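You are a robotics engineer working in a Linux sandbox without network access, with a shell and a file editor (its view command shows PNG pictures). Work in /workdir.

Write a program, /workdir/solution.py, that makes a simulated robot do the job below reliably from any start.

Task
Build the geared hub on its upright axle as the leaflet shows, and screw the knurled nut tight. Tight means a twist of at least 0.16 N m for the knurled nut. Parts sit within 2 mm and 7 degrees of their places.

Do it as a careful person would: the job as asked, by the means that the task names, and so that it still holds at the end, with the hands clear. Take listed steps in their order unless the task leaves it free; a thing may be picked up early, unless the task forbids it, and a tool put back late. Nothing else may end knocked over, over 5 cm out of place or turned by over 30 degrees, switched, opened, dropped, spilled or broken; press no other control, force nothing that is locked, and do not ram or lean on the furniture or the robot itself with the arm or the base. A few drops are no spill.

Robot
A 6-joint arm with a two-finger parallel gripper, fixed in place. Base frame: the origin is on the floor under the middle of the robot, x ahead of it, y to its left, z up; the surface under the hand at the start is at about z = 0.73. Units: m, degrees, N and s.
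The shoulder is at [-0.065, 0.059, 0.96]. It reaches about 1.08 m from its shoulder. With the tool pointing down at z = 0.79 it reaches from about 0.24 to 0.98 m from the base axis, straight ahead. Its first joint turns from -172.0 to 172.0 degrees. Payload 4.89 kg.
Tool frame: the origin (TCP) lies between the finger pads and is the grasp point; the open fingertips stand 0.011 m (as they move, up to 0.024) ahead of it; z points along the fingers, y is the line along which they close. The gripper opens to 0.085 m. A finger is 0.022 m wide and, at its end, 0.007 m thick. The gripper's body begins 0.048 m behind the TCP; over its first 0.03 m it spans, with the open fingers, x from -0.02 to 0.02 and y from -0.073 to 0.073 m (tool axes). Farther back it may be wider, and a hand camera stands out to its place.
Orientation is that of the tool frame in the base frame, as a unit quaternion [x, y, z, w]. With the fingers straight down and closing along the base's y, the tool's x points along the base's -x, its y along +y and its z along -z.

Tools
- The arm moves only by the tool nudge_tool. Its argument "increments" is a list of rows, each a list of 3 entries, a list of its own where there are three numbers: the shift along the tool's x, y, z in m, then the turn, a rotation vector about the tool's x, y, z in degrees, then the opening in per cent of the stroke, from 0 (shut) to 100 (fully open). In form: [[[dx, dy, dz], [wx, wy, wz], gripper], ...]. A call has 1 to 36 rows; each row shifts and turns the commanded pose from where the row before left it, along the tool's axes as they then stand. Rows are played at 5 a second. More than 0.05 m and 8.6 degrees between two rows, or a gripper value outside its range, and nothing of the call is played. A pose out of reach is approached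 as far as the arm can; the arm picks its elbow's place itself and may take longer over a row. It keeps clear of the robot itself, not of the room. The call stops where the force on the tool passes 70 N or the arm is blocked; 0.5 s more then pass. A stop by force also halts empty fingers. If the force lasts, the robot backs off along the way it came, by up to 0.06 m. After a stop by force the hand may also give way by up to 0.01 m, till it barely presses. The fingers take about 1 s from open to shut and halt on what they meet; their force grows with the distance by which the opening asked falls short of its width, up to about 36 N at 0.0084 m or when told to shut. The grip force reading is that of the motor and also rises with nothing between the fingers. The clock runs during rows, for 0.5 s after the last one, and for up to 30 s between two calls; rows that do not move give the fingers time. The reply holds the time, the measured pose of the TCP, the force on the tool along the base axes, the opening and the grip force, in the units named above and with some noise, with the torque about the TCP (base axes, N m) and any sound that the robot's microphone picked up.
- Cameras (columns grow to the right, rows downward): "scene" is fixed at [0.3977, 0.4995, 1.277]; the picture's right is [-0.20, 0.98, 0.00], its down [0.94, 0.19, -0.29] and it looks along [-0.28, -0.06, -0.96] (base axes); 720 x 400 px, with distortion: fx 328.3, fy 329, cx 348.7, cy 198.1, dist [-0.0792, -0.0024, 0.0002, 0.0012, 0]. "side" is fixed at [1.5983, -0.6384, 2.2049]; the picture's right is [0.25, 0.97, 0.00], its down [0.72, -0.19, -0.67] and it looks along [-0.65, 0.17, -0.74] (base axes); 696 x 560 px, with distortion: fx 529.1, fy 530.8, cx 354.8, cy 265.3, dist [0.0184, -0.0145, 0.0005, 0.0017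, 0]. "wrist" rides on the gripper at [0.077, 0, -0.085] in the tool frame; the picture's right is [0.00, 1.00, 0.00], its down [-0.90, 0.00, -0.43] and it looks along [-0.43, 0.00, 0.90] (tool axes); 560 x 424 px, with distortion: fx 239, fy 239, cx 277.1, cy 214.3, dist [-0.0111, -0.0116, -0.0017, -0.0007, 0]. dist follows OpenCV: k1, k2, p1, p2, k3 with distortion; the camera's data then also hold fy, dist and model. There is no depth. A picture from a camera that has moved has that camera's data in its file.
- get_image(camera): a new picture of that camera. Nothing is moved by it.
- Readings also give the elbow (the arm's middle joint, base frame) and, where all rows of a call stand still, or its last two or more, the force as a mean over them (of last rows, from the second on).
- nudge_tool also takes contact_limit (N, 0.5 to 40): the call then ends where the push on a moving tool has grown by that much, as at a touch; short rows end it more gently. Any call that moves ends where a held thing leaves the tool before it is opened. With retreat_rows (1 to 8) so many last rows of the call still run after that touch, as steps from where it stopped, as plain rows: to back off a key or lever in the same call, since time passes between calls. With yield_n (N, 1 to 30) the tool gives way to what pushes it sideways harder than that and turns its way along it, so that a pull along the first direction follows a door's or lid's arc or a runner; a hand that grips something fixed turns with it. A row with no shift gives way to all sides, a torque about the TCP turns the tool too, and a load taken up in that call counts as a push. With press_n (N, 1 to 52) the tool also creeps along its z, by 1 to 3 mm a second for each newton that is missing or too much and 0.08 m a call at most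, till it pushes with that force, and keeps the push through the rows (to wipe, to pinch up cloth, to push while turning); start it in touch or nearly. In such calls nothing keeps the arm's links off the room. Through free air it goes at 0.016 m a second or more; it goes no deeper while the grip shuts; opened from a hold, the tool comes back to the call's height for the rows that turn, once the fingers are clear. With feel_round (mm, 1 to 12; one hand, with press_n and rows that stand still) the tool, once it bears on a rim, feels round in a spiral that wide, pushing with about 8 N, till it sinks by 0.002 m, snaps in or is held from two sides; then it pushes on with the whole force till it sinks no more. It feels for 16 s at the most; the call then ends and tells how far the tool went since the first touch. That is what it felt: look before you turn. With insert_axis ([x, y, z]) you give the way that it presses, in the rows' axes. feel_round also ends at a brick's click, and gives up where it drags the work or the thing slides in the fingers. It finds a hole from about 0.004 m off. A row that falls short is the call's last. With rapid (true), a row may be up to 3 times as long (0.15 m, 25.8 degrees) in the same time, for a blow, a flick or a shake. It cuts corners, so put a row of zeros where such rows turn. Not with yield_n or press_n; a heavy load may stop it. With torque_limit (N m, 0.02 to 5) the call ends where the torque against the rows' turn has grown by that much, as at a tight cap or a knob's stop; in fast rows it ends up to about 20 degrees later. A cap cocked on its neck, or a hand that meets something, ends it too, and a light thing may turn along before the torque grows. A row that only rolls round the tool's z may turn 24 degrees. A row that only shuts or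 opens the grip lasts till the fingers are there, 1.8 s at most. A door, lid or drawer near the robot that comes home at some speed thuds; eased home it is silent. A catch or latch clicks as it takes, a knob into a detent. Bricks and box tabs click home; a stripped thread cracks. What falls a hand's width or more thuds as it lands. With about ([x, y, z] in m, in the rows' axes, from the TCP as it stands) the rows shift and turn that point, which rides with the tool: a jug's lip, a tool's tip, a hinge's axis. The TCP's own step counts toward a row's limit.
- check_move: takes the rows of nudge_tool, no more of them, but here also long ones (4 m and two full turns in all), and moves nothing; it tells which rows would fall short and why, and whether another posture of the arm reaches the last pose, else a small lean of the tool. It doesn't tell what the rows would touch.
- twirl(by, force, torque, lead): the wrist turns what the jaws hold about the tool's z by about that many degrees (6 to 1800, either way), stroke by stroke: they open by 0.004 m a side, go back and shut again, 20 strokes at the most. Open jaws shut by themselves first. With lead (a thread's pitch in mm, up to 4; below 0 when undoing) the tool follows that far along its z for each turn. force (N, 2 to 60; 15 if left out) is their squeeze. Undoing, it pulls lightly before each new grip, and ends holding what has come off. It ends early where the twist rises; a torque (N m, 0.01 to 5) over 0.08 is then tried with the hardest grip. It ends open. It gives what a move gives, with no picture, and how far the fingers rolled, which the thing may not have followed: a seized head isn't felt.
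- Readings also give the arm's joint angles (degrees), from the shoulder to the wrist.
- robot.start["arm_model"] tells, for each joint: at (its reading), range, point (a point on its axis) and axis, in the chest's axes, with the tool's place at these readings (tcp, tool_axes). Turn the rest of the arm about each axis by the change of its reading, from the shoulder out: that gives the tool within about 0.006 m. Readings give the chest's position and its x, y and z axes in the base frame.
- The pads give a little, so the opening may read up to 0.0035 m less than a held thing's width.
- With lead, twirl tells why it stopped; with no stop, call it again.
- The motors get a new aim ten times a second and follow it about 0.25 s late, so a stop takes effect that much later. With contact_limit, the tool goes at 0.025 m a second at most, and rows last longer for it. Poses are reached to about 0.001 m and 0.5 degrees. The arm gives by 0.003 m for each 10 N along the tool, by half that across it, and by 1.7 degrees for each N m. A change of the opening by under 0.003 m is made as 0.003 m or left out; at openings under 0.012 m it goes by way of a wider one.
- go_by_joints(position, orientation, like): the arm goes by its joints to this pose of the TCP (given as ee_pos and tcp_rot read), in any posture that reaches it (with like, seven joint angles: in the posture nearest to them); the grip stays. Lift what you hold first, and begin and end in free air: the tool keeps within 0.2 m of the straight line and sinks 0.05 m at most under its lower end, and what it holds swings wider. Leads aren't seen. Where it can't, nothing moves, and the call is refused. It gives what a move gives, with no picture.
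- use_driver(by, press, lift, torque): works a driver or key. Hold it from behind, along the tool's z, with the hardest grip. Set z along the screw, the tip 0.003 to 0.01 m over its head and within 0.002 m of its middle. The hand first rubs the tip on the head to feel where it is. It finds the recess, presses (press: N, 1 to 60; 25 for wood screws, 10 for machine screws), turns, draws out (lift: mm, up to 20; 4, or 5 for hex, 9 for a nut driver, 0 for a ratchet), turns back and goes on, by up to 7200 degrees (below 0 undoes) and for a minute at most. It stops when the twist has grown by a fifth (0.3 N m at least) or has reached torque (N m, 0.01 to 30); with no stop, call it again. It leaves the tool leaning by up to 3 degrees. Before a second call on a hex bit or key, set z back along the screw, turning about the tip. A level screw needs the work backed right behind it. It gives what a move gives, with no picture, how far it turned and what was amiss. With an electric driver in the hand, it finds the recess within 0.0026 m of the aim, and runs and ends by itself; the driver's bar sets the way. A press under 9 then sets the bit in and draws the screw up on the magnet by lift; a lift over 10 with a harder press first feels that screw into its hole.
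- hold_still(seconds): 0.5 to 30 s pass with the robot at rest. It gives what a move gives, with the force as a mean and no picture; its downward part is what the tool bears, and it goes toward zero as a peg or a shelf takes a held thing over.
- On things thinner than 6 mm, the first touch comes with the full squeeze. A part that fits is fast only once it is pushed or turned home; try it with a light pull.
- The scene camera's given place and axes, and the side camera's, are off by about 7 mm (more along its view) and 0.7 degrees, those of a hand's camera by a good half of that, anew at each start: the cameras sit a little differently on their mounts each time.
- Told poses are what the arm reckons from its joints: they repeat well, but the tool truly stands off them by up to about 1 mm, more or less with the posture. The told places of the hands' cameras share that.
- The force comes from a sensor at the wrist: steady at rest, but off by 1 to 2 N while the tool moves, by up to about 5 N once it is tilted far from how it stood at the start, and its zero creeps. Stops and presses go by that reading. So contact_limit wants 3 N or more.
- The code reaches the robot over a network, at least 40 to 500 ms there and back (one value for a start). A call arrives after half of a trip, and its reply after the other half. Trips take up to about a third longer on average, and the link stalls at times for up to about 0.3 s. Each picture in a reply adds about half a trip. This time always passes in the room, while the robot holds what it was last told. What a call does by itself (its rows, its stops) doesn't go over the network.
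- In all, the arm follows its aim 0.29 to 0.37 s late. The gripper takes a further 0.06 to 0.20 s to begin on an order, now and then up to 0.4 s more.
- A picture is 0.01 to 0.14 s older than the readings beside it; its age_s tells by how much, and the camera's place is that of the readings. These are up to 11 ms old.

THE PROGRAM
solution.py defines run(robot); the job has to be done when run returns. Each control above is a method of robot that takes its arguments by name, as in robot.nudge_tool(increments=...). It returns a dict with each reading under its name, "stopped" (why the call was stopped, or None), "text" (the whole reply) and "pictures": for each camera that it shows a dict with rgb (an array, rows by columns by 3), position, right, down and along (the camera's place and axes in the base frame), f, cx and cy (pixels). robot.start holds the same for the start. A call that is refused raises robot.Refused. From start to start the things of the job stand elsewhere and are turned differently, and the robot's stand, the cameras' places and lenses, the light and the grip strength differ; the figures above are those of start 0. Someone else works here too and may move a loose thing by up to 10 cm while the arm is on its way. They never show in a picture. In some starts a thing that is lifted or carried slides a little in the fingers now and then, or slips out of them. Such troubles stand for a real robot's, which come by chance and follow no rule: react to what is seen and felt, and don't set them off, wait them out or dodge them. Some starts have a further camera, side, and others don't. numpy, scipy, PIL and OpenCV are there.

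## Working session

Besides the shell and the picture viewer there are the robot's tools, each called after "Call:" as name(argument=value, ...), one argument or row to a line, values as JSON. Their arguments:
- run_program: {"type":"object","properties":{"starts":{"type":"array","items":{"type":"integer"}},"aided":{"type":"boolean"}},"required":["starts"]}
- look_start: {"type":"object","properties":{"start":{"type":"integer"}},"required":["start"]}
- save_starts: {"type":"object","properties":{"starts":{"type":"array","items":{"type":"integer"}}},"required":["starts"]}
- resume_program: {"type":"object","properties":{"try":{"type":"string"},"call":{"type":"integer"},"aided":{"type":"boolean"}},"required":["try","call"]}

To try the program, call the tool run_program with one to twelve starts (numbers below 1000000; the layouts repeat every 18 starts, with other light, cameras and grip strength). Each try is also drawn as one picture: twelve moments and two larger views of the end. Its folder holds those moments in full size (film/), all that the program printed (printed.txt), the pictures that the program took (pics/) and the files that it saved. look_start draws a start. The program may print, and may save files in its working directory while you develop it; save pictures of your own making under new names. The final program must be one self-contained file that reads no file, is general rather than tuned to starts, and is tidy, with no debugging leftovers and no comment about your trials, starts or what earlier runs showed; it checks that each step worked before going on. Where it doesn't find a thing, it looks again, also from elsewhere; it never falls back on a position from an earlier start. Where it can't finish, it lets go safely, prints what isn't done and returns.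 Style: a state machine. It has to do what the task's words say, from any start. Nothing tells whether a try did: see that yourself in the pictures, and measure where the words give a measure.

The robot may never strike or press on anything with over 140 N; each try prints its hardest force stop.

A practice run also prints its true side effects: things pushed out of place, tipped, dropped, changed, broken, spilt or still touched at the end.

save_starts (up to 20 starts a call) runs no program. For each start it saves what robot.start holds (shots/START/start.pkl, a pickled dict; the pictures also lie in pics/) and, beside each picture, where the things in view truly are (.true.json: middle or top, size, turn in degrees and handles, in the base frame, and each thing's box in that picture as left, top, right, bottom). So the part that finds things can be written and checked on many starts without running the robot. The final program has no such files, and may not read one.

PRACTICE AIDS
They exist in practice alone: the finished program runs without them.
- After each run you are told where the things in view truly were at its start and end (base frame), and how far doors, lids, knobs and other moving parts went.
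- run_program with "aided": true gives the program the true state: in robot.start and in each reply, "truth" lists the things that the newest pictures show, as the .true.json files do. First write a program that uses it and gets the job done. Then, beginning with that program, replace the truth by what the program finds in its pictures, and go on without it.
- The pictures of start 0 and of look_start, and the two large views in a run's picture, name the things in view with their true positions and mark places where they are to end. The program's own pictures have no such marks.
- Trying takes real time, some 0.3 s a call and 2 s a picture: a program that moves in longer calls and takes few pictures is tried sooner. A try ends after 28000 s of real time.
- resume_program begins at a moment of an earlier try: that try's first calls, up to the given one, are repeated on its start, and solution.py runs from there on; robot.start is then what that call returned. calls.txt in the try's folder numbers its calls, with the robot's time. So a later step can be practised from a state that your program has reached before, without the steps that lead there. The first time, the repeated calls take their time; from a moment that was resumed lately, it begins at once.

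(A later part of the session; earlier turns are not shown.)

```bash
cd /workdir && cat src/f_arm.py src/g_plan.py
```

```text
# ---------------------------------------------------------------------------- the arm

ARM_SPAN, ARM_OFFSET, WRIST_LINK, HAND_LINK = 817.0, 134.0, 100.0, 242.0
ROW_SHIFT, ROW_TURN, TOUCH = 45.0, 8.0, 5.0


class Dropped(Exception):
    """The held part has left the fingers."""


class Blocked(Exception):
    """A move did not get to its end."""


class Arm:
    """Moves, readings and pictures, all in the frame of the fixture."""

    def __init__(self, robot):
        self.robot, self.reading = robot, robot.start
        self.site, self.mount = Pose(np.zeros(3)), CAMERA
        self.shoulder = 1e3 * np.add(robot.start["chest position"], robot.start["arm_model"]["point"][0])
        self.stroke, self.held_width = 100.0, None
        self.biases = []
        self.first_view = self.view_of(robot.start["pictures"]["wrist"])

    @property
    def tool(self):
        place = 1e3 * vec(*self.reading["ee_pos"]) + np.mean(self.biases, 0)
        return self.site.inverse() @ Pose(place, Rotation.from_quat(self.reading["tcp_rot"]).as_matrix())

    @property
    def opening(self):
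        return max(1e3 * self.reading["gripper_width"], 0.0)

    def look(self):
        self.follow([self.tool])
        return self.view_of(self.robot.get_image(camera="wrist")["pictures"]["wrist"])

    def view_of(self, picture):
        """Also notes how far the told place of the tool differs from that of its camera."""
        axes = np.column_stack([picture["right"], picture["down"], picture["along"]])
        camera = Pose(1e3 * vec(*picture["position"]), Rotation.from_matrix(axes).as_matrix())
        tool = camera @ CAMERA.inverse()
        self.biases.append(tool.p - 1e3 * vec(*self.reading["ee_pos"]))
        return View(picture, self.site.inverse() @ tool, self.mount, self.opening)

    def posture(self, tool):
        """For a pose of the tool: the reach to spare, and the angles of the first and last joint."""
        tool = self.site @ tool
        wrist = tool.p - HAND_LINK * tool.axis - self.shoulder
        swing = bearing(wrist) - np.degrees(np.arcsin(min(ARM_OFFSET / length(wrist[:2]), 1)))
        across = heading(swing + 90)
        outward = unit(np.cross(tool.axis, across))
        spare = ARM_SPAN - length(wrist - ARM_OFFSET * across - WRIST_LINK * outward)
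        return spare, swing, np.degrees(np.arctan2(-outward @ tool.R[:, 1], -outward @ tool.R[:, 0]))

    def reaches(self, tool):
        spare, _, roll = self.posture(tool)
        return spare > 9 and abs(roll) < 170

    def within_reach(self, tool):
        """The pose, drawn towards the robot if the arm is too short for it."""
        home = (self.site.inverse() @ Pose(self.shoulder)).p
        for _ in range(60):
            if self.posture(tool)[0] < 10:
                tool = Pose(tool.p + 4 * unit((home - tool.p) * [1, 1, 0]), tool.R)
        return tool

    def line(self, start, goal, step=ROW_SHIFT):
        """Poses from start to goal, a row apart, turning the way that the last joint can."""
        ends = []
        for pose in (start, goal):
            yaw, tilt = yaw_and_tilt(pose.R)
            ahead = self.posture(pose)[1] - bearing(self.site.R[:, 0])
            ends.append(np.r_[pose.p, ahead + wrap(yaw - ahead), tilt])
        change = ends[1] - ends[0]
        rows = max(length(change[:3]) / step, length(change[3:]) / ROW_TURN, 1)
        path = np.linspace(*ends, int(np.ceil(rows)) + 1)[1:]
        return [Pose(row[:3], pointing(*row[3:])) for row in path]

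    def follow(self, poses, **limits):
        """Plays the poses as rows. True if all were played, False if a touch ended them."""
        rows = []
        for last, pose in zip([self.tool] + poses, poses):
            step = last.inverse() @ pose
            turn = Rotation.from_matrix(step.R).as_rotvec(degrees=True)
            rows.append([(step.p / 1e3).tolist(), turn.tolist(), self.stroke])
        for first in range(0, len(rows), 36):
            self.reading = self.robot.nudge_tool(increments=rows[first:first + 36], **limits)
            self.check_hold()
            if self.reading["stopped"] and not limits:
                raise Blocked(self.reading["stopped"])
            if self.reading["stopped"]:
                return False
        return True

    def check_hold(self):
        if self.held_width and self.opening < self.held_width - min(3.0, self.held_width / 2):
            self.held_width = None
            raise Dropped()

    def move(self, goal, step=ROW_SHIFT, **limits):
        return self.follow(self.line(self.tool, goal, step), **limits)

    def lift(self, by, step=15.0, **limits):
        """Moves straight up or down, leaving all else as it is."""
        start = self.tool
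        return self.follow([start.raised(z) for z in np.linspace(0, by, 2 + int(abs(by) / step))[1:]], **limits)

    def sink_to(self, height, limit=TOUCH):
        """Goes straight down to a height, unless it meets something. True if it got there."""
        return self.lift(height - self.tool.p[2], 5.0, contact_limit=limit)

    def settle(self, goal):
        """Comes down on the goal in steps that each halve its sideways error. False at a touch."""
        free = self.move(goal.raised(9), 5.0, contact_limit=TOUCH)
        for left in (3, 2, 1):
            tool, off = self.tool, goal.p - self.tool.p
            over = Pose(tool.p + off * [0.5, 0.5, 0] * (length(off[:2]) > 0.25), tool.R)
            free = free and self.follow([over.raised(off[2] / left / k) for k in (2, 1)], contact_limit=TOUCH)
        return free

    def set_opening(self, opening):
        self.held_width, self.stroke = None, float(np.clip(100 * opening / FULL_OPENING, 0, 100))
        self.follow([self.tool] * 2)

    def grip(self):
        self.set_opening(0)
        self.held_width = self.opening if self.opening > 2 else None

    def push_down(self, force, seconds, **options):
        self.follow([self.tool] * int(5 * seconds), press_n=force,
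                    insert_axis=(-self.tool.R[2]).tolist(), **options)

    def twirl(self, **options):
        self.held_width = None
        self.reading = self.robot.twirl(**options)
        self.stroke = float(np.clip(100 * self.opening / FULL_OPENING, 0, 100))
        return self.reading["text"]


# ---------------------------------------------------------------------------- planning

WIDE_BERTH, TIGHT_BERTH, FINGER_ROOM = 14.0, 1.5, 12.0
FACING_LEAFLET = 90.0
MOST_TILTS = -55.0, 40.0


def shortfall(points, posts, margin):
    """How far the points must rise to clear the fixture, its neighbours and the posts.

    Posts are upright cylinders: x, y, radius and top. Points may be a stack of sets.
    """
    x, y = points[..., 0], points[..., 1]
    leaflet = np.where(abs(x) < 300, np.minimum(2 * (y + margin - 148), 260), BENCH)
    neighbours = np.interp(margin - x, [455, 456, 477, 478, 560, 561], [BENCH, 30, 30, 115, 115, 400])
    top = np.maximum(ground(points, margin), np.maximum(leaflet, neighbours))
    for px, py, radius, height in posts:
        top = np.where((x - px) ** 2 + (y - py) ** 2 < (radius + margin) ** 2, np.maximum(top, height), top)
    return (top + margin * 0.7 - points[..., 2]).max(-1)


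def body_points(kind):
    """Points all over the underside and the sides of a part."""
    return np.concatenate([kind.circle(kind.radius * share, depth, 16)
                           for share, depth in ((1, 0), (1, kind.height), (0.5, kind.height))])


def post_of(part):
    points = part.pose.placed(body_points(part.kind))
    return *part.pose.p[:2], length((points - part.pose.p)[:, :2]).max(), points[:, 2].max()


def level_tilt(kind, held):
    """The tilt of the hand at which the held part stands upright."""
    tilt = np.degrees(np.arctan2(-held.axis[0], -held.axis[2]))
    return wrap(tilt, 180) if kind.rolls else tilt


def grip_at(part, yaw, tilt, side, shift, hand, posts):
    """The deepest grip in this direction that clears all, and the length that the pads bite."""
    kind, pose = part.kind, part.pose
    axes, tip = pointing(yaw, tilt), fingertip(kind.width)
    anchor = pose.p + (kind.height / 2 - kind.depth) * pose.axis if pose.lean < 75 else pose.p - 3 * UP
    tool = Pose(anchor + shift * heading(yaw) - axes @ [side, 0, tip], axes)
    corners = (pose.inverse() @ tool).placed(vec((-PAD_HALF, 0, tip), (PAD_HALF, 0, tip)))
    too_deep = kind.height / 2 - corners[:, 2].min() - kind.shoulder + 1
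    tool = tool.raised(max(0, too_deep, shortfall(tool.placed(hand), posts, TIGHT_BERTH)))
    line = (tool.inverse() @ pose).placed(np.linspace(-0.5, 0.5, 41)[:, None] * kind.height * UP)
    return tool, kind.height * ((abs(line[:, 0]) < PAD_HALF - 0.5) & (line[:, 2] < tip - 0.3)).mean()


def plan_grip(arm, part, posts, for_axle):
    """The best pose of the tool for gripping a part, or None.

    For the axle, only the kind's own grip will do; else any from which it can be set upright.
    """
    kind, pose = part.kind, part.pose
    hand = np.r_[hand_points(kind.width), hand_points(kind.width + FINGER_ROOM)]
    posts = [post for post in posts if length(pose.p[:2] - post[:2]) < 300]
    if pose.lean < 8:
        yaws = bearing(pose.R[:, 0]) - kind.phase + np.arange(0, 360, kind.yaw_step)
        tilts, shifts = (-25, -12, 0, 12, 25), (-5, 0, 5)
    else:
        yaws = bearing(pose.axis) + vec(0, 180)
        tilts, shifts = np.arange(MOST_TILTS[0], MOST_TILTS[1], 5), np.arange(-12, 13, 2)
    best, lowest = None, np.inf
    for yaw, tilt, shift in itertools.product(yaws, *(([kind.tilt], [0]) if for_axle else (tilts, shifts))):
        side = kind.side if for_axle else np.clip(tilt / 4, -6, 6)
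        tool, bite = grip_at(part, yaw, tilt, side, shift, hand, posts)
        if bite < 3.8 or not (arm.reaches(tool) and arm.reaches(tool.raised(35))):
            continue
        crowding = shortfall(tool.raised(kind.height).placed(hand), posts, 6.0)
        cost = abs(wrap(yaw - FACING_LEAFLET)) / 60 - min(bite, 7) + 0.2 * np.clip(crowding, 0, 10)
        if not for_axle:
            held = tool.inverse() @ pose
            needed = level_tilt(kind, held)
            upright = Pose(np.zeros(3), pointing(0, np.clip(needed, *MOST_TILTS)))
            askew = abs(needed - np.clip(needed, *MOST_TILTS))
            fall = (upright @ held).placed(body_points(kind))[:, 2].min() - upright.placed(hand)[:, 2].min()
            slender = kind.name == PIN.name
            cost += (abs(tilt) + abs(needed)) / 25 + abs(shift) / 8 + askew * (1 if slender else 0.1)
            cost += 0.4 * max(0, fall + 8 * slender)
        if cost < lowest:
            best, lowest = tool, cost
    return best


def plan_setting(arm, kind, held, target, yaws, posts):
    """The pose of the tool that stands the held part on a target, facing the best of these ways."""
    needed = level_tilt(kind, held)
    hand, options = hand_points(kind.width + FINGER_ROOM), []
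    for order, yaw in enumerate(yaws):
        axes = pointing(yaw, np.clip(needed, *MOST_TILTS))
        part = Pose(np.zeros(3), axes) @ held
        foot = part.p - part.axis * np.sign(part.axis[2]) * kind.height / 2
        foot[2] = part.placed(body_points(kind))[:, 2].min()
        tool = Pose(target - foot, axes)
        reached = arm.reaches(tool) and arm.reaches(tool.raised(AXLE_TOP + 25 - target[2]))
        crowding = max(0, shortfall(tool.raised(15).placed(hand), posts, WIDE_BERTH))
        options.append((order + crowding + 1e3 * (not reached), tool))
    return min(options, key=lambda option: option[0])[1]


def plan_view(arm, point, yaw, posts, distance=55.0):
    """A pose with the open hand over a point and the camera facing about this way."""
    hand, options = hand_points(FULL_OPENING), []
    for turn, tilt in itertools.product((0, -20, 20, -45, 45, -70, 70), (0, 15, 30)):
        axes = pointing(yaw + turn, tilt)
        tool = Pose(point - axes @ [0, 0, distance], axes)
        rise = max(0, shortfall(tool.placed(hand), posts, WIDE_BERTH))
        near = arm.within_reach(tool.raised(rise))
        cost = rise + 0.5 * abs(turn) + tilt + length((near.p - tool.p)[:2]) + 1e3 * (not arm.reaches(near))
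        options.append((cost, near))
        if cost < 10:
            break
    return min(options, key=lambda option: option[0])[1]


def plan_spot(arm, near, posts):
    """A roomy place on the board, well within reach."""
    places = grid(BOARD_MIDDLE - BOARD_HALF + 55, BOARD_MIDDLE + BOARD_HALF - [55, 90], 10)
    room = length(np.maximum(abs(places[:, :2]) - BASE_HALF, 0))
    for x, y, radius, top in posts:
        room = np.minimum(room, length(places[:, :2] - [x, y]) - radius - top / 3)
    spare = vec(*[arm.posture(Pose(place + 80 * UP, pointing(0)))[0] for place in places])
    cost = length(places - near) / 12 - np.minimum(room, 60) - np.minimum(spare, 70)
    return places[cost.argmin()]


def plan_route(arm, goal, points, posts, floor):
    """Rows that rise from the tool's pose, pass over all obstacles and come down on the goal."""
    start = arm.tool
    path = [start] + arm.line(start, goal, ROW_SHIFT * 0.75)
    placed = np.stack([pose.placed(points) for pose in path])
    rise = shortfall(placed, posts, WIDE_BERTH)
    if length((goal.p - start.p)[:2]) > 60:
        rise = np.maximum(rise, floor + 8 - placed[..., 2].min(-1))
    heights = vec(*[pose.p[2] for pose in path])
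    distance = np.maximum(abs(np.subtract.outer(*[np.arange(len(path))] * 2)) - 1, 0)
    safe = np.maximum(heights, (heights + rise - 22 * distance).max(1))
    over = [pose.raised(z - pose.p[2]) for pose, z in zip(path, safe)]
    over[1:-1] = [arm.within_reach(pose) for pose in over[1:-1]]
    corners = [start] + over[:1] * 2 * int(safe[0] > heights[0] + 3) + over[1:]
    corners += [over[-1]] * int(safe[-1] > heights[-1] + 3) + [goal]
    return [pose for a, b in zip(corners, corners[1:]) for pose in arm.line(a, b)]
```

```bash
cd /workdir && cat src/h_job.py; cat tl.py util.py
```

```text
# ---------------------------------------------------------------------------- the job

STEPS = [(kind, slot) for kind in LEAFLET for slot in range(kind.count)]
TELLING_ORDER = [SHELL, RED, BLUE, CAGE, RING, PLATE, COVER, NUT, SLEEVE, CLUTCH, GEAR, PIN_IN_HOLDER, PIN]
AXLE = [(0, 0, SHAFT_RADIUS, AXLE_TOP), (0, 0, SUN_RADIUS, SUN_TOP)]
BASE_LEVEL, LIKELY, NUT_TWIST, MOST_VISITS = 755.0, 0.3, 0.24, 8


class State(Enum):
    FIND_FIXTURE = auto()
    CALIBRATE = auto()
    SURVEY = auto()
    SEARCH_NEARBY = auto()
    LOCATE = auto()
    GRASP = auto()
    SET_DOWN = auto()
    CARRY = auto()
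    INSERT = auto()
    PRESS = auto()
    TIGHTEN = auto()
    VERIFY = auto()
    AFTER_DROP = auto()
    BACK_OFF = auto()
    FINISH = auto()
    DONE = auto()


class Job:
    """The state machine: each state has a method of its name, which returns the next state."""

    def __init__(self, robot):
        self.arm, self.refused = Arm(robot), robot.Refused
        self.built, self.loose, self.doubted, self.stands, self.holders = [], [], [], [], []
        self.carrier = Pose(np.zeros(3))
        self.part = self.held = self.last_seen = None
        self.close_views, self.visits = [], Counter()
        self.fixture_known = self.tight = False

    def advance(self, state):
        self.visits[state] += 1
        if self.visits[state] > MOST_VISITS:
            print(f"Giving up: no progress in state {state.name}.")
            return State.FINISH
        try:
            return getattr(self, state.name.lower())()
        except Dropped:
            return State.AFTER_DROP
        except (Blocked, self.refused) as trouble:
            print(f"A move failed: {trouble}")
            return State.BACK_OFF

    # ---- what is known

    @property
    def kind(self):
        return STEPS[len(self.built)][0]

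    @property
    def seat(self):
        kind, slot = STEPS[len(self.built)]
        spin = bearing(self.carrier.R[:, 0])
        place = (kind.seat + kind.height / 2) * UP
        if kind.count > 1:
            place += self.carrier.p * [1, 1, 0] + PLANET_ORBIT * heading(spin + 90 * (slot - 1))
        return Pose(place, rotation((kind.phase + {GEAR: 2, PLATE: 1}.get(kind, 0) * spin) * UP))

    def posts(self, without=None):
        parts = [post_of(part) for part in self.built + self.loose if part is not without]
        holders = [(*place[:2], HOLDER_RADIUS, HOLDER_TOP) for place in self.holders]
        return AXLE + parts + holders + self.stands

    def take_stock(self, kinds, views, area):
        """Adds to the loose parts those of these kinds that are missing and show in the views."""
        for kind in kinds:
            missing = kind.count - sum(part.kind.name == kind.name for part in self.built + self.loose)
            found = candidates(kind, views, area, 2.0, missing + 2, self.built + self.loose) if missing else []
            for part in found:
                part.score -= 0.1 * sum(overlap(part, other) for other in self.doubted if other.kind is part.kind)
            found.sort(key=lambda part: -part.score)
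            self.loose += [part for part in found[:missing] if part.score > LIKELY]

    # ---- moves used by several states

    def travel(self, goal):
        points = hand_points(self.arm.opening)
        if self.held is not None:
            points = np.r_[points, self.held.placed(body_points(self.kind))]
        floor = max([HOLDER_TOP + 15] + [post_of(part)[3] for part in self.loose])
        self.arm.follow(plan_route(self.arm, goal, points, self.posts(), floor))

    def open_wide(self):
        """Draws the hand up till there is room to open it fully."""
        if self.arm.opening < FULL_OPENING - 3:
            hand = np.r_[hand_points(self.arm.opening), hand_points(FULL_OPENING)]
            self.arm.lift(max(0, shortfall(self.arm.tool.placed(hand), self.posts(), 8.0)), 25.0)
            self.arm.set_opening(FULL_OPENING)

    def look_from(self, pose):
        self.open_wide()
        self.travel(self.arm.within_reach(pose))
        return self.arm.look()

    def look_down(self, x, y, yaw, height):
        axes = pointing(yaw, LOOK_DOWN)
        return self.look_from(Pose(vec(x, y, height) - axes @ CAMERA.p, axes))

    def look_closely(self, point, yaw):
        turns = sorted((-40, 40), key=lambda turn: abs(wrap(yaw + turn - yaw_and_tilt(self.arm.tool.R)[0])))
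        return [self.look_from(plan_view(self.arm, point, yaw + turn, self.posts())) for turn in turns]

    def let_go(self):
        self.held = None
        self.arm.set_opening(self.kind.width + (7 if self.kind.count > 1 else FINGER_ROOM))

    # ---- states: finding things

    def find_fixture(self):
        arm, site = self.arm, None
        if self.visits[State.FIND_FIXTURE] == 1:
            site = find_base(arm.first_view, BASE_LEVEL)
        arm.set_opening(FULL_OPENING)
        start = arm.site @ arm.tool
        arm.site = Pose(np.zeros(3))
        for tilt, turn in itertools.product((20, -10), (0, -30, -60, 30, 60)):
            if site is None:
                yaw = bearing(start.p) + turn
                arm.move(Pose(500 * heading(yaw) + (BASE_LEVEL + 315) * UP, pointing(yaw, tilt)))
                site = find_base(arm.look(), BASE_LEVEL)
        if site is None:
            print("The axle's base plate was not found.")
            return State.FINISH
        arm.site = site
        return State.CALIBRATE

    def calibrate(self):
        arm, views = self.arm, []
        for yaw, tilt, height in ((90, 0, 210), (135, -20, 150), (180, 0, 100), (90, 25, 105),
                                  (0, 0, 100), (-60, 0, 100), (0, -25, 150)):
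            arm.move(arm.within_reach(Pose(height * UP, pointing(yaw, tilt))))
            views.append(arm.look())
            if len(views) in (1, 7):
                shift, slip, match = calibrate(views)
                if match < 0.5:
                    arm.move(Pose(250 * UP, pointing(FACING_LEAFLET)))
                    return State.FIND_FIXTURE
                arm.site, arm.mount = arm.site @ shift, arm.mount @ slip
                for view in views:
                    view.tool, view.mount = shift.inverse() @ view.tool, arm.mount
        self.fixture_known = True
        return State.SURVEY

    def survey(self):
        again = (self.visits[State.SURVEY] - 1) % 3
        lines, height = ((-165, 40), (-120, 90), (-200, -30))[again], 268 - 15 * again
        places = list(itertools.product((-20, 140, 295), lines[:1])) + list(itertools.product((295, 140, -20), lines[1:]))
        views = [self.look_down(side * (x + 25 * again), y, 90 + 90 * side, height)
                 for side in (-1, 1) for x, y in places]
        self.loose = []
        self.take_stock(TELLING_ORDER, views, WORK_AREA)
        return State.LOCATE

    def search_nearby(self):
        x, y, _ = np.clip(self.last_seen, [-380, -170, 0], [420, 110, 0])
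        views = [self.look_down(x + 45 * side, min(y + dy, 90), 90 + 40 * side, 235)
                 for side, dy in ((-1, 0), (-1, -70), (1, -70), (1, 40))]
        area = np.clip(self.last_seen[:2] + vec(-150, 150)[:, None], *WORK_AREA)
        self.take_stock([kind for kind in TELLING_ORDER if kind.name == self.kind.name], views, area)
        return State.LOCATE

    def locate(self):
        guesses = [part for part in self.loose if part.kind.name == self.kind.name]
        if not guesses:
            return State.SURVEY
        guess = max(guesses, key=lambda part: part.score)
        yaw = bearing(-guess.pose.axis) if 10 < guess.pose.lean < 75 else FACING_LEAFLET
        views = self.look_closely(guess.pose.p + guess.kind.height / 2 * UP, yaw)
        self.loose.remove(guess)
        found = candidates(guess.kind, views, (guess.pose.p - 14, guess.pose.p + 14), 1.0, 2, self.built + self.loose)
        if not found or found[0].score < self.kind.sure:
            self.doubted.append(guess)
            self.last_seen = guess.pose.p
            return State.SEARCH_NEARBY
        self.part, self.close_views = fitted(found[0], views), views
        self.loose.append(self.part)
        return State.GRASP

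    # ---- states: handling the part

    def close_on(self, grip):
        """Brings the open fingers down to a grip and shuts them. True if they hold the part."""
        if self.arm.settle(grip):
            self.arm.grip()
            if abs(self.arm.opening - self.kind.width) < 1.1:
                return True
            self.let_go()
        self.arm.lift(30)
        return False

    def grasp(self):
        arm, part, kind = self.arm, self.part, self.part.kind
        posts = self.posts(without=part)
        grip = plan_grip(arm, part, posts, True) if part.pose.lean < 8 else None
        direct = grip is not None
        grip = grip if direct else plan_grip(arm, part, posts, False)
        if grip is None:
            self.loose.remove(part)
            self.doubted.append(part)
            return State.LOCATE
        self.travel(grip.raised(30))
        arm.set_opening(kind.width + FINGER_ROOM)
        view = arm.look()
        seen = climb(kind, part.pose, [view], vec(1, 1, 0, 0, 0, 0))
        if seen.score < 0.5 * kind.sure or length(seen.pose.p - part.pose.p) > 2.5:
            return State.LOCATE
        if kind is PIN_IN_HOLDER:
            self.holders += [part.pose.p] * all(length(part.pose.p - place) > 8 for place in self.holders)
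        if not self.close_on(grip):
            return State.LOCATE
        self.held = arm.tool.inverse() @ part.pose
        self.held.p[1] = 0.0
        self.loose.remove(part)
        if kind.on_stand and part.pose.p[2] - kind.height / 2 - ground(part.pose.p) > STAND_TOP / 2:
            self.stands.append((*part.pose.p[:2], kind.radius, STAND_TOP + 3))
        arm.lift(25, 10.0)
        return State.CARRY if direct else State.SET_DOWN

    def set_down(self):
        arm, kind, posts = self.arm, self.kind, self.posts()
        pins = [part for part in self.loose if part.kind is PIN_IN_HOLDER]
        empty = [place * [1, 1, 0] for place in self.holders if all(length(place - pin.pose.p) > 8 for pin in pins)]
        spot = empty[0] if kind is PIN and empty else plan_spot(arm, arm.tool.p, posts)
        yaw = yaw_and_tilt(arm.tool.R)[0]
        goal = plan_setting(arm, kind, self.held, spot, yaw + vec(0, 45, -45, 90, -90, 135, -135, 180), posts)
        self.travel(goal.raised(22))
        arm.settle(goal.raised(11))
        arm.sink_to(goal.p[2] - 3)
        self.let_go()
        self.loose.append(Part(PIN_IN_HOLDER if kind is PIN else kind, Pose(spot + kind.height / 2 * UP), 1.0))
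        arm.lift(30)
        return State.LOCATE

    def seat_goal(self):
        """The pose of the tool with the held part on its seat."""
        kind, seat = self.kind, self.seat
        if kind.count > 1:
            yaws = bearing(-seat.p) + vec(0, 6, -6, 12, -12)
        else:
            upright = pointing(0, level_tilt(kind, self.held)) @ self.held.R
            pitch = 360 / kind.fold if kind.fold else 15
            yaws = np.arange(0, 360, pitch) + bool(kind.fold) * (bearing(seat.R[:, 0]) - bearing(upright[:, 0]))
            yaws = sorted(yaws, key=lambda yaw: abs(wrap(yaw - FACING_LEAFLET)))
        return plan_setting(self.arm, kind, self.held, seat.p - kind.height / 2 * UP, yaws, [])

    def carry(self):
        arm, kind = self.arm, self.kind
        self.travel(self.seat_goal().raised(AXLE_TOP + 10 - kind.seat))
        self.look_at_held()
        return State.INSERT

    def look_at_held(self):
        view = self.arm.look()
        expected = view.tool @ self.held
        seen = climb(self.kind, expected, [view], vec(1.5, 0.3, 1.5, 0, 4, 0), view.tool.R)
        pose, match = refine(self.kind, expected, [view], vec(1, 1, 0, 0, 2, 2), axes=view.tool.R)
        return seen, pose, match

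    def insert(self):
        arm, kind, goal = self.arm, self.kind, self.seat_goal()
        lead_in = kind.entry - kind.seat
        if arm.settle(goal.raised(lead_in + 2)):
            arm.sink_to(goal.p[2] + kind.release - 3)
        if arm.tool.p[2] - goal.p[2] > kind.release + 1.5:
            arm.push_down(10, 1, feel_round=3)
            arm.sink_to(goal.p[2] + kind.release - 3)
        if arm.tool.p[2] - goal.p[2] > kind.release + 1.5:
            arm.move(goal.raised(AXLE_TOP + 10 - kind.seat), 10.0)
            return State.SET_DOWN
        if kind is NUT:
            return State.TIGHTEN
        self.let_go()
        return State.PRESS if kind.press else State.VERIFY

    def press(self):
        arm, kind = self.arm, self.kind
        yaw, tip = yaw_and_tilt(arm.tool.R)[0], fingertip(kind.press)
        heel = vec(PAD_HALF * np.sign(kind.tilt), 0, tip)
        yaws = [yaw + turn for turn in (0, 45, -45, 90, -90)]
        goals = [Pose((kind.seat + kind.height) * UP - pointing(y, kind.tilt) @ heel, pointing(y, kind.tilt)) for y in yaws]
        goal = next((goal for goal in goals if arm.reaches(goal.raised(60))), goals[0])
        above = goal.raised(kind.release + 14)
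        arm.move(above, 15.0)
        arm.set_opening(kind.press)
        arm.settle(goal.raised(kind.release + 2))
        arm.sink_to(goal.p[2] - 2)
        for force in (32, 42, 52):
            arm.push_down(force, 4)
            arm.lift(force / 2)
            arm.sink_to(goal.p[2] - 3)
            if arm.tool.p[2] - goal.p[2] < 1.0:
                break
        arm.lift(15)
        return State.VERIFY

    def tighten(self):
        self.held = None
        for _ in range(6):
            reply = self.arm.twirl(by=1800, lead=1, torque=NUT_TWIST)
            self.tight = "rose to the torque" in reply
            if self.arm.reading["stopped"] or self.tight:
                break
        return State.VERIFY

    def verify(self):
        kind, seat = self.kind, self.seat
        yaw = bearing(-seat.p) if kind.count > 1 else FACING_LEAFLET
        views = self.look_closely(seat.p + kind.height / 2 * UP, np.clip(wrap(yaw - 75) + 75, -50, 200))
        part = search_over(kind, seat, views)
        if kind is CAGE:
            spin = wrap(bearing(part.pose.R[:, 0]), 90)
            self.carrier = Pose(part.pose.p, rotation(spin * UP))
        self.built.append(Part(kind, seat))
        self.visits.clear()
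        print(f"The {kind.name} is in place.")
        return State.LOCATE if len(self.built) < len(STEPS) else State.FINISH

    # ---- states: trouble and the end

    def after_drop(self):
        print(f"The {self.kind.name} slipped out of the fingers.")
        self.held, self.last_seen = None, self.arm.tool.p
        self.open_wide()
        return State.SEARCH_NEARBY

    def back_off(self):
        self.arm.lift(30)
        if not self.fixture_known:
            return State.FIND_FIXTURE
        return State.SET_DOWN if self.held is not None else State.LOCATE

    def finish(self):
        arm = self.arm
        try:
            if self.held is not None:
                self.set_down()
            if self.fixture_known:
                self.open_wide()
                self.travel(Pose(vec(0, -130, 220), pointing(FACING_LEAFLET)))
        except (Dropped, Blocked, self.refused):
            print("The hand could not go to its rest.")
        left = Counter(kind.name for kind, _ in STEPS[len(self.built):])
        if left:
            print("Not fitted: " + ", ".join(f"{count} x {name}" for name, count in left.items()) + ".")
        print("The hub is built and its nut is tight." if not left else "The nut is not tight.")
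        return State.DONE


def run(robot):
    job, state = Job(robot), State.FIND_FIXTURE
    while state is not State.DONE:
        state = job.advance(state)
# test helpers
from hub import *
import hub, pickle, glob, os, time, sys
from util import montage, ld
np.set_printoptions(precision=2,suppress=True,linewidth=220)
def toolpose(c,mode='mix'):
    R=Rotation.from_quat(c['tcp_rot']).as_matrix(); p=np.array(c['ee_pos'])*1e3
    u,_,vt=np.linalg.svd(np.column_stack([c['right'],c['down'],c['along']])); C=u@vt
    if mode=='ee': return Pose(p,R)
    if mode=='mix': return Pose(p,C@CAMERA.R.T)
    return Pose(np.array(c['position'])*1e3,C)@CAMERA.inverse()
def mk(c,site=None,mount=CAMERA,mode='cam'):
    t=toolpose(c,mode); return View(c,t if site is None else site.inverse()@t,mount,c['w']*1e3)
CAL=pickle.load(open('cal.pkl','rb')) if os.path.exists('cal.pkl') else {}
def dv(s,n):
    site,mount=CAL[s]; c=ld(f'data/{s}/{n}.pkl'); v=mk(c,site,mount); v.rgb=c['rgb']; return v
def local(s,t):
    d=ld(f'data/{s}/items.pkl'); return rotation(-d['yaw']*UP)@(np.array(t['centre'])-d['O'])*1e3-742*UP
def rectify(v,pose,half,size=300,z=0,gamma=.7):
    g=np.linspace(-half,half,size); x,y=np.meshgrid(g,-g)
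    px=v.project(pose.placed(np.stack([x,y,0*x+z],-1).reshape(-1,3))).reshape(size,size,2)
    im=v.sample(np.ascontiguousarray(v.rgb[...,::-1]),px,cv2.INTER_CUBIC); return (255*(im/255.)**gamma).astype('u1')
def truths(s):
    d=ld(f'data/{s}/items.pkl'); out=[]
    for t in d['truth']:
        if any(k in t['name'] for k in('bearing','planet','cage plate','gear ring','clutch','hub shell','dust cover','sleeve','knurled')) and t['centre'][2]>.7:
            out.append((t['name'],local(s,t),t['yaw']-d['yaw'],t['tilt']))
    return out
def allviews(s,pre='hles'):
    return {os.path.basename(f)[:-4]:dv(s,os.path.basename(f)[:-4]) for f in sorted(glob.glob(f'data/{s}/[{pre}]*.pkl'))}
KIND={k.name:k for k in getattr(hub,'LEAFLET',[])}
def draw(v,kind,pose,half=40,size=300,marked=True,text=''):
    px,n,vis=kind.edges(pose,v,marked); c=v.project(pose.p); s=size/(2*half)
    M=np.array([[s,0,size/2-s*c[0]],[0,s,size/2-s*c[1]]]); im=cv2.warpAffine(np.ascontiguousarray(v.rgb[...,::-1]),M,(size,size),flags=cv2.INTER_CUBIC)
    im=(255*(im/255.)**.75).astype('u1')
    for q,o in zip(px[vis],v.shows(px)[vis]): cv2.circle(im,tuple(((q*s+M[:,2])*8).round().astype(int).tolist()),8,(0,255,0) if o else (0,0,255),-1,cv2.LINE_AA,3)
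    cv2.putText(im,text,(2,12),0,.45,(0,0,255),1); return im
def rv(run,n):
    d=ld(f'runs/{run}/v{n:03d}.pkl'); pic=dict(d['pic']); pic['rgb']=cv2.imdecode(pic['rgb'],1)[...,::-1].copy()
    v=View(pic,Pose(*d['tool']),Pose(*d['mount']),d['opening']); v.rgb=pic['rgb']; v.d=d; v.site=Pose(*d['site'])
    v.held=None if d['held'] is None else Pose(*d['held']); v.state=d['state']; v.step=d['step']
    v.truth=[(t['name'],v.site.inverse().placed(1e3*vec(*t['centre'])[None])[0],t['tilt'],t['yaw']-bearing(v.site.R[:,0])) for t in d['truth'] or []]
    return v
def index(run):
    out=[]
    for f in sorted(glob.glob(f'runs/{run}/v*.pkl')):
        d=ld(f); out.append((int(f[-7:-4]),d['state'],d['step']))
    return out
import cv2, numpy as np, json, glob, pickle
def montage(ims, cols, path=None):
    h=max(i.shape[0] for i in ims); w=max(i.shape[1] for i in ims)
    rows=(len(ims)+cols-1)//cols
    M=np.zeros((rows*h,cols*w,3),np.uint8)
    for k,i in enumerate(ims):
        if i.ndim==2: i=np.dstack([i]*3)
        M[k//cols*h:k//cols*h+i.shape[0],k%cols*w:k%cols*w+i.shape[1]]=i
    if path: cv2.imwrite(path,M)
    return M
def proj(c,P):
    P=np.asarray(P,float); sh=P.shape[:-1]; P=P.reshape(-1,3)-c['position']
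    Q=np.stack([P@c['right'],P@c['down'],P@c['along']],-1)
    K=np.array([[c['f'],0,c['cx']],[0,c['fy'],c['cy']],[0,0,1]])
    return cv2.projectPoints(Q,np.zeros(3),np.zeros(3),K,np.array(c['dist'],float))[0].reshape(*sh,2)
def crop(c,P,half,size=320,flip=True,gamma=1.0):
    u,v=proj(c,P); s=size/(2*half)
    M=np.array([[s,0,size/2-s*u],[0,s,size/2-s*v]])
    im=cv2.warpAffine(c['rgb'][...,::-1].copy(),M,(size,size),flags=cv2.INTER_CUBIC)
    if gamma!=1: im=(255*(im/255.)**gamma).astype('u1')
    return cv2.rotate(im,cv2.ROTATE_180) if flip else im
def ld(p): return pickle.load(open(p,'rb'))
```

```bash
cd /workdir; ls runs; ls runs/021_start7 | head -30
```

```text
002_start8
003_start0
004_start0
005_start0
007_start7
008_start7
009_start7
010_start7
011_start7
012_start7
013_start7
014_start7
015_start0
015_start2
015_start8
015_start9
016_start1
016_start10
016_start11
016_start3
016_start4
016_start5
016_start6
017_start12
017_start13
017_start14
017_start15
017_start16
017_start17
017_start7
018_start13
018_start7
019_start7
020_start7
021_start0
021_start13
021_start16
021_start2
021_start7
021_start8
calls.txt
film
film.png
log.txt
pics
printed.txt
s0000_FIND_FIXTURE.pkl
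s0001_CALIBRATE.pkl
s0022_SURVEY.pkl
s0058_LOCATE.pkl
s0064_GRASP.pkl
s0074_CARRY.pkl
s0077_INSERT.pkl
s0083_PRESS.pkl
s0097_VERIFY.pkl
s0105_LOCATE.pkl
s0111_GRASP.pkl
s0121_CARRY.pkl
s0124_INSERT.pkl
s0130_VERIFY.pkl
s0138_LOCATE.pkl
s0144_GRASP.pkl
s0154_CARRY.pkl
s0157_INSERT.pkl
s0163_VERIFY.pkl
s0171_LOCATE.pkl
s0177_GRASP.pkl
s0187_CARRY.pkl
s0190_INSERT.pkl
s0196_VERIFY.pkl
```

```bash
cd /workdir && grep -n "blue" runs/021_start7/log.txt | head -20; awk '/INSERT step 14/{f=1} f' runs/021_start7/log.txt | head -30 | cut -c1-400; cat runs/021_start7/printed.txt | tail -20
```

```text
69:  loose blue bearing [176.66, -38.16, 4.0] lean 0.0 spin 0.0 score 0.89
790:LOCATE step 14 blue bearing call 536
797:  located blue bearing [177.01, -37.76, 3.98] lean 0.1 spin 0.2 score 0.92 TRUE [178.0, -37.9, 4.3] tilt 0 yaw -87
799:GRASP step 14 blue bearing call 542
813:CARRY step 14 blue bearing call 552
820:INSERT step 14 blue bearing call 555
830:SET_DOWN step 14 blue bearing call 563
840:LOCATE step 14 blue bearing call 571
849:  located blue bearing [-45.45, -120.55, 4.09] lean 0.1 spin 0.2 score 0.92 TRUE [-44.1, -120.8, 4.3] tilt 0 yaw -87
851:GRASP step 14 blue bearing call 579
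865:CARRY step 14 blue bearing call 589
872:INSERT step 14 blue bearing call 592
882:SET_DOWN step 14 blue bearing call 600
892:LOCATE step 14 blue bearing call 608
901:  located blue bearing [45.05, -119.85, 4.07] lean 0.1 spin 0.2 score 0.91 TRUE [45.9, -119.9, 4.3] tilt 0 yaw -87
903:GRASP step 14 blue bearing call 616
917:CARRY step 14 blue bearing call 626
924:INSERT step 14 blue bearing call 629
934:SET_DOWN step 14 blue bearing call 637
944:LOCATE step 14 blue bearing call 645
INSERT step 14 blue bearing call 555
      #556 t887 r1 conta=5.0 [-0.03, 0.01, 152.02] [89.8, 0.2] w25.8 F [-0.5, -0.9, -1.0] Mz 0.01 
      #557 t888 r2 conta=5.0 [-0.03, -0.09, 149.42] [89.8, 0.2] w25.8 F [-0.6, -1.1, -0.5] Mz 0.01 
      #558 t889 r2 conta=5.0 [0.17, 0.11, 146.52] [89.8, 0.2] w25.8 F [-1.1, -0.8, -0.1] Mz 0.02 
      #559 t891 r2 conta=5.0 [-0.03, 0.11, 142.42] [89.8, 0.2] w25.8 F [-1.1, -0.7, 0.0] Mz 0.02 
      #560 t892 r7 conta=5.0 [0.37, 0.71, 137.52] [89.8, 0.2] w25.8 F [0.1, 1.3, -3.0] Mz 0.03 stopped in row 3: TOUCH
      #561 t900 r5 press=10 feel_=3 [0.07, 1.11, 136.42] [89.6, -0.3] w25.8 F [0.8, -0.8, 0.3] Mz 0.01 the tool went since the first touch: [-0.0003, 0.0006, -0.0007] stopped in row 5: it sank and bears again, or is held from two sides; the commanded pose is now the measured one
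      #562 t901 r6 conta=5.0 [0.07, 1.11, 136.42] [89.6, -0.2] w25.8 F [-0.3, -0.4, 0.4] Mz 0.02 stopped in row 3: TOUCH
      #563 t902 r2 [-0.53, 0.41, 150.72] [-269.9, 0.1] w25.8 F [-0.5, -0.4, -1.1] Mz 0.0 
  cpu 0.1
SET_DOWN step 14 blue bearing call 563
      #564 t905 r7 [-44.3, -119.66, 48.02] [-269.9, 0.3] w25.8 F [-1.0, -0.3, 0.2] Mz 0.02 
      #565 t906 r1 conta=5.0 [-45.2, -120.26, 45.92] [-269.9, 0.3] w25.8 F [-1.0, -0.6, 0.0] Mz 0.01 
      #566 t907 r2 conta=5.0 [-45.3, -120.16, 42.62] [-269.9, 0.3] w25.8 F [-0.8, -0.6, 0.1] Mz 0.02 
      #567 t908 r2 conta=5.0 [-45.1, -120.26, 40.02] [-269.9, 0.3] w25.8 F [-0.8, 0.0, 0.1] Mz 0.01 
      #568 t910 r2 conta=5.0 [-45.4, -120.26, 36.32] [-269.9, 0.3] w25.8 F [-0.6, -0.3, -0.5] Mz 0.01 
      #569 t911 r3 conta=5.0 [-45.2, -120.56, 25.82] [-269.9, 0.3] w25.8 F [-0.8, -0.8, 1.1] Mz 0.03 stopped in row 3: TOUCH
      #570 t913 r2 [-45.2, -120.56, 25.82] [-269.9, 0.3] w38.4 F [-0.9, -0.7, 0.5] Mz 0.01 
      #571 t914 r3 [-45.3, -120.36, 55.52] [-269.9, 0.3] w38.4 F [-0.4, -0.7, -0.6] Mz -0.02 
  cpu 0.1
LOCATE step 14 blue bearing call 571
      #572 t916 r1 [-45.3, -120.26, 55.52] [-269.9, 0.3] w38.4 F [-0.7, -0.8, -0.5] Mz -0.03 
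      #573 t918 r2 [-45.3, -120.26, 55.52] [-269.9, 0.3] w85.1 F [-0.6, -0.9, -0.5] Mz -0.02 
      #574 t920 r6 [-44.2, -119.86, 62.62] [-230.2, 0.1] w85.1 F [-1.1, -0.6, -0.8] Mz -0.02 
      #575 t921 r1 [-44.1, -119.86, 62.62] [-230.3, 0.1] w85.1 F [-1.1, -0.4, -0.9] Mz -0.01 
      view 108
      #577 t924 r11 [-45.4, -119.76, 62.72] [50.1, -0.0] w85.1 F [-0.8, -0.9, -0.3] Mz 0.0 
      #578 t926 r1 [-45.4, -119.76, 62.82] [50.3, -0.0] w85.1 F [-0.6, -0.7, -0.2] Mz 0.0 
      view 109
  located blue bearing [-45.45, -120.55, 4.09] lean 0.1 spin 0.2 score 0.92 TRUE [-44.1, -120.8, 4.3] tilt 0 yaw -87
The red bearing is in place.
The planet cage is in place.
The planet pin is in place.
The planet pin is in place.
The planet pin is in place.
The planet pin is in place.
The planet gear is in place.
The planet gear is in place.
The planet gear is in place.
The planet gear is in place.
The cage plate is in place.
The gear ring is in place.
The cross clutch is in place.
The hub shell is in place.
Giving up: no progress in state LOCATE.
Not fitted: 1 x blue bearing, 1 x dust cover, 1 x axle sleeve, 1 x knurled nut.
The nut is not tight.
```

```bash
cd /workdir && for r in 7 0 13; do echo == $r; awk '/PRESS step 0/{f=1} f' runs/021_start$r/log.txt | head -22 | cut -c1-330; done
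```

```text
== 7
PRESS step 0 red bearing call 83
      #84 t142 r2 [-0.1, -0.4, 91.7] [89.7, -24.8] w41.4 F [-2.3, -0.4, -0.2] Mz 0.11 
      #85 t144 r2 [-0.1, -0.3, 91.8] [89.9, -24.8] w20.9 F [-2.4, -0.2, -0.4] Mz 0.1 
      #86 t145 r1 conta=5.0 [0.1, 0.9, 89.4] [-269.7, -25.2] w20.9 F [-2.0, 0.4, -0.1] Mz 0.09 
      #87 t146 r2 conta=5.0 [0.5, -0.4, 86.7] [-269.9, -25.1] w20.9 F [-1.8, 0.6, -0.1] Mz 0.1 
      #88 t147 r2 conta=5.0 [0.2, 0.7, 83.6] [-269.9, -25.1] w20.9 F [-1.4, 0.0, 0.3] Mz 0.08 
      #89 t149 r2 conta=5.0 [-0.4, -0.6, 80.2] [-269.9, -25.1] w20.9 F [-2.1, -0.4, 0.4] Mz 0.12 
      #90 t150 r5 conta=5.0 [-0.3, -0.5, 78.0] [-269.9, -25.2] w20.9 F [-1.9, -0.6, 1.8] Mz 0.1 stopped in row 3: TOUCH
      #91 t155 r20 press=32 [0.1, 0.2, 72.7] [-269.9, -25.2] w21.3 F [-4.1, -9.3, 30.7] Mz 0.07 
      #92 t156 r2 [-0.0, 0.0, 75.4] [-269.9, -25.1] w20.9 F [-1.8, -0.2, -0.5] Mz 0.08 
      #93 t157 r4 conta=5.0 [-0.0, 0.2, 72.6] [-269.9, -25.1] w20.9 F [-2.1, -0.1, 0.9] Mz 0.11 stopped in row 3: TOUCH
      #94 t162 r20 press=42 [0.2, 0.6, 58.3] [-269.9, -25.2] w21.7 F [-2.4, -9.6, 41.8] Mz 0.09 
      #95 t164 r2 [-0.1, -0.8, 61.5] [-269.9, -25.1] w20.9 F [-0.7, -0.2, -0.3] Mz 0.03 
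      #96 t165 r2 conta=5.0 [-0.2, -0.5, 59.1] [-269.9, -25.1] w20.9 F [-1.5, -0.2, 0.9] Mz 0.08 stopped in row 2: TOUCH
      #97 t166 r2 [-0.2, -0.7, 74.4] [-269.9, -25.1] w20.9 F [-1.1, -0.5, -0.5] Mz 0.03 
  cpu 0.1
VERIFY step 0 red bearing call 97
      #98 t168 r3 [0.3, 0.0, 147.1] [-269.9, -25.0] w20.9 F [-1.6, 0.4, 0.0] Mz 0.07 
      #99 t170 r2 [0.3, 0.0, 146.8] [-269.9, -25.1] w85.1 F [-1.4, 0.3, -0.3] Mz 0.06 
      #100 t172 r7 [0.3, -0.3, 87.9] [-230.1, 0.0] w85.1 F [-0.8, -0.4, 0.4] Mz 0.01 
      #101 t174 r1 [0.3, -0.3, 87.8] [-230.1, 0.0] w85.1 F [-0.6, -0.4, 0.5] Mz 0.01 
      view 24
== 0
PRESS step 0 red bearing call 83
      #84 t136 r2 [0.75, -0.39, 92.42] [89.9, -24.9] w42.0 F [-0.0, -0.8, 0.5] Mz 0.01 
      #85 t138 r2 [0.55, 0.11, 92.42] [89.8, -25.0] w20.8 F [0.1, -0.9, 0.0] Mz 0.0 
      #86 t139 r1 conta=5.0 [-0.55, -0.39, 89.22] [89.8, -24.9] w20.8 F [-0.1, -0.1, -0.1] Mz 0.02 
      #87 t140 r2 conta=5.0 [0.35, 0.01, 86.42] [89.8, -24.9] w20.8 F [-0.0, -0.4, 0.4] Mz 0.02 
      #88 t141 r2 conta=5.0 [0.25, 0.01, 83.32] [89.8, -24.9] w20.8 F [-0.3, -0.5, 0.2] Mz 0.04 
      #89 t142 r2 conta=5.0 [0.15, -0.19, 80.52] [89.8, -24.9] w20.8 F [0.3, -0.2, 0.5] Mz 0.0 
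      #90 t144 r5 conta=5.0 [0.35, 0.11, 77.72] [89.9, -24.9] w20.8 F [0.3, -0.4, 1.4] Mz 0.01 stopped in row 3: TOUCH
      #91 t148 r20 press=32 [0.55, 1.01, 74.62] [89.8, -24.8] w21.6 F [0.5, -5.3, 32.1] Mz -0.02 
      #92 t150 r2 [-0.35, 0.11, 77.52] [89.8, -24.9] w20.8 F [0.6, -0.8, -0.2] Mz -0.02 
      #93 t151 r5 conta=5.0 [-0.15, 0.41, 75.32] [89.8, -24.9] w20.8 F [-0.3, 0.6, 0.9] Mz 0.05 stopped in row 3: TOUCH
      #94 t156 r20 press=42 [0.45, 0.81, 74.32] [-270.0, -24.9] w19.6 F [-0.9, -7.4, 39.8] Mz 0.0 
      #95 t157 r2 [0.15, -0.09, 78.22] [89.9, -24.6] w20.8 F [0.3, -0.3, 0.6] Mz -0.02 stopped in row 2: the held thing left the tool; the commanded pose is now the measured one
  cpu 0.1
BACK_OFF step 0 red bearing call 95
      #96 t158 r3 [0.25, -0.19, 108.62] [89.9, -24.6] w20.8 F [0.4, -0.4, 0.2] Mz -0.03 
  cpu 0.0
LOCATE step 0 red bearing call 96
  cpu 0.0
SURVEY step 0 red bearing call 96
      #97 t160 r2 [0.35, -0.19, 146.32] [89.9, -24.5] w20.8 F [0.3, -0.9, 0.5] Mz -0.02 
      #98 t162 r2 [0.35, -0.09, 146.22] [89.9, -24.7] w84.8 F [-0.0, -0.8, 0.5] Mz 0.0 
== 13
PRESS step 0 red bearing call 83
      #84 t126 r2 [0.07, -0.08, 92.25] [89.6, -25.1] w41.6 F [-0.4, -1.7, 1.3] Mz 0.02 
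      #85 t128 r2 [0.14, -0.0, 92.55] [89.6, -24.6] w20.8 F [0.1, -1.8, 1.6] Mz -0.04 
      #86 t128 r1 conta=5.0 [0.14, -0.15, 89.45] [-269.9, -25.0] w20.8 F [-0.0, -1.8, 1.6] Mz -0.02 
      #87 t130 r2 conta=5.0 [0.07, -0.08, 86.15] [-269.9, -25.0] w20.8 F [-0.1, -1.7, 1.9] Mz -0.02 
      #88 t131 r2 conta=5.0 [0.14, -0.15, 83.35] [-269.9, -25.0] w20.8 F [-0.4, -1.3, 2.4] Mz 0.01 
      #89 t132 r2 conta=5.0 [-0.35, 0.35, 80.15] [-269.9, -25.0] w20.8 F [-0.1, -1.9, 2.0] Mz -0.02 
      #90 t133 r5 conta=5.0 [-0.07, 0.77, 77.55] [-269.9, -25.0] w20.8 F [-0.1, -0.8, 1.8] Mz -0.01 stopped in row 3: TOUCH
      #91 t138 r20 press=32 [-0.14, 1.98, 73.25] [-269.8, -25.0] w22.1 F [-0.1, -4.5, 30.4] Mz 0.04 
      #92 t139 r2 [-0.92, 0.35, 73.75] [-269.8, -25.2] w21.2 F [0.2, -1.9, 2.3] Mz -0.04 stopped in row 2: the held thing left the tool; the commanded pose is now the measured one
  cpu 0.0
BACK_OFF step 0 red bearing call 92
      #93 t140 r3 [-1.13, 0.56, 104.05] [-269.9, -25.1] w21.2 F [-0.2, -2.5, 1.8] Mz 0.0 
  cpu 0.0
LOCATE step 0 red bearing call 93
  cpu 0.0
SURVEY step 0 red bearing call 93
      #94 t141 r2 [-0.92, 0.07, 146.25] [-269.9, -25.1] w21.2 F [-0.7, -1.6, 1.2] Mz 0.01 
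      #95 t143 r2 [-0.92, 0.07, 146.05] [-269.8, -25.2] w85.3 F [-0.3, -1.3, 1.5] Mz 0.0 
      #96 t147 r13 [29.14, -119.57, 144.15] [-0.1, -24.9] w85.3 F [-0.1, 0.2, 1.0] Mz 0.03 
      #97 t148 r1 [29.0, -119.57, 144.15] [0.1, -24.9] w85.3 F [0.1, 0.4, 1.1] Mz 0.05 
      view 24
```

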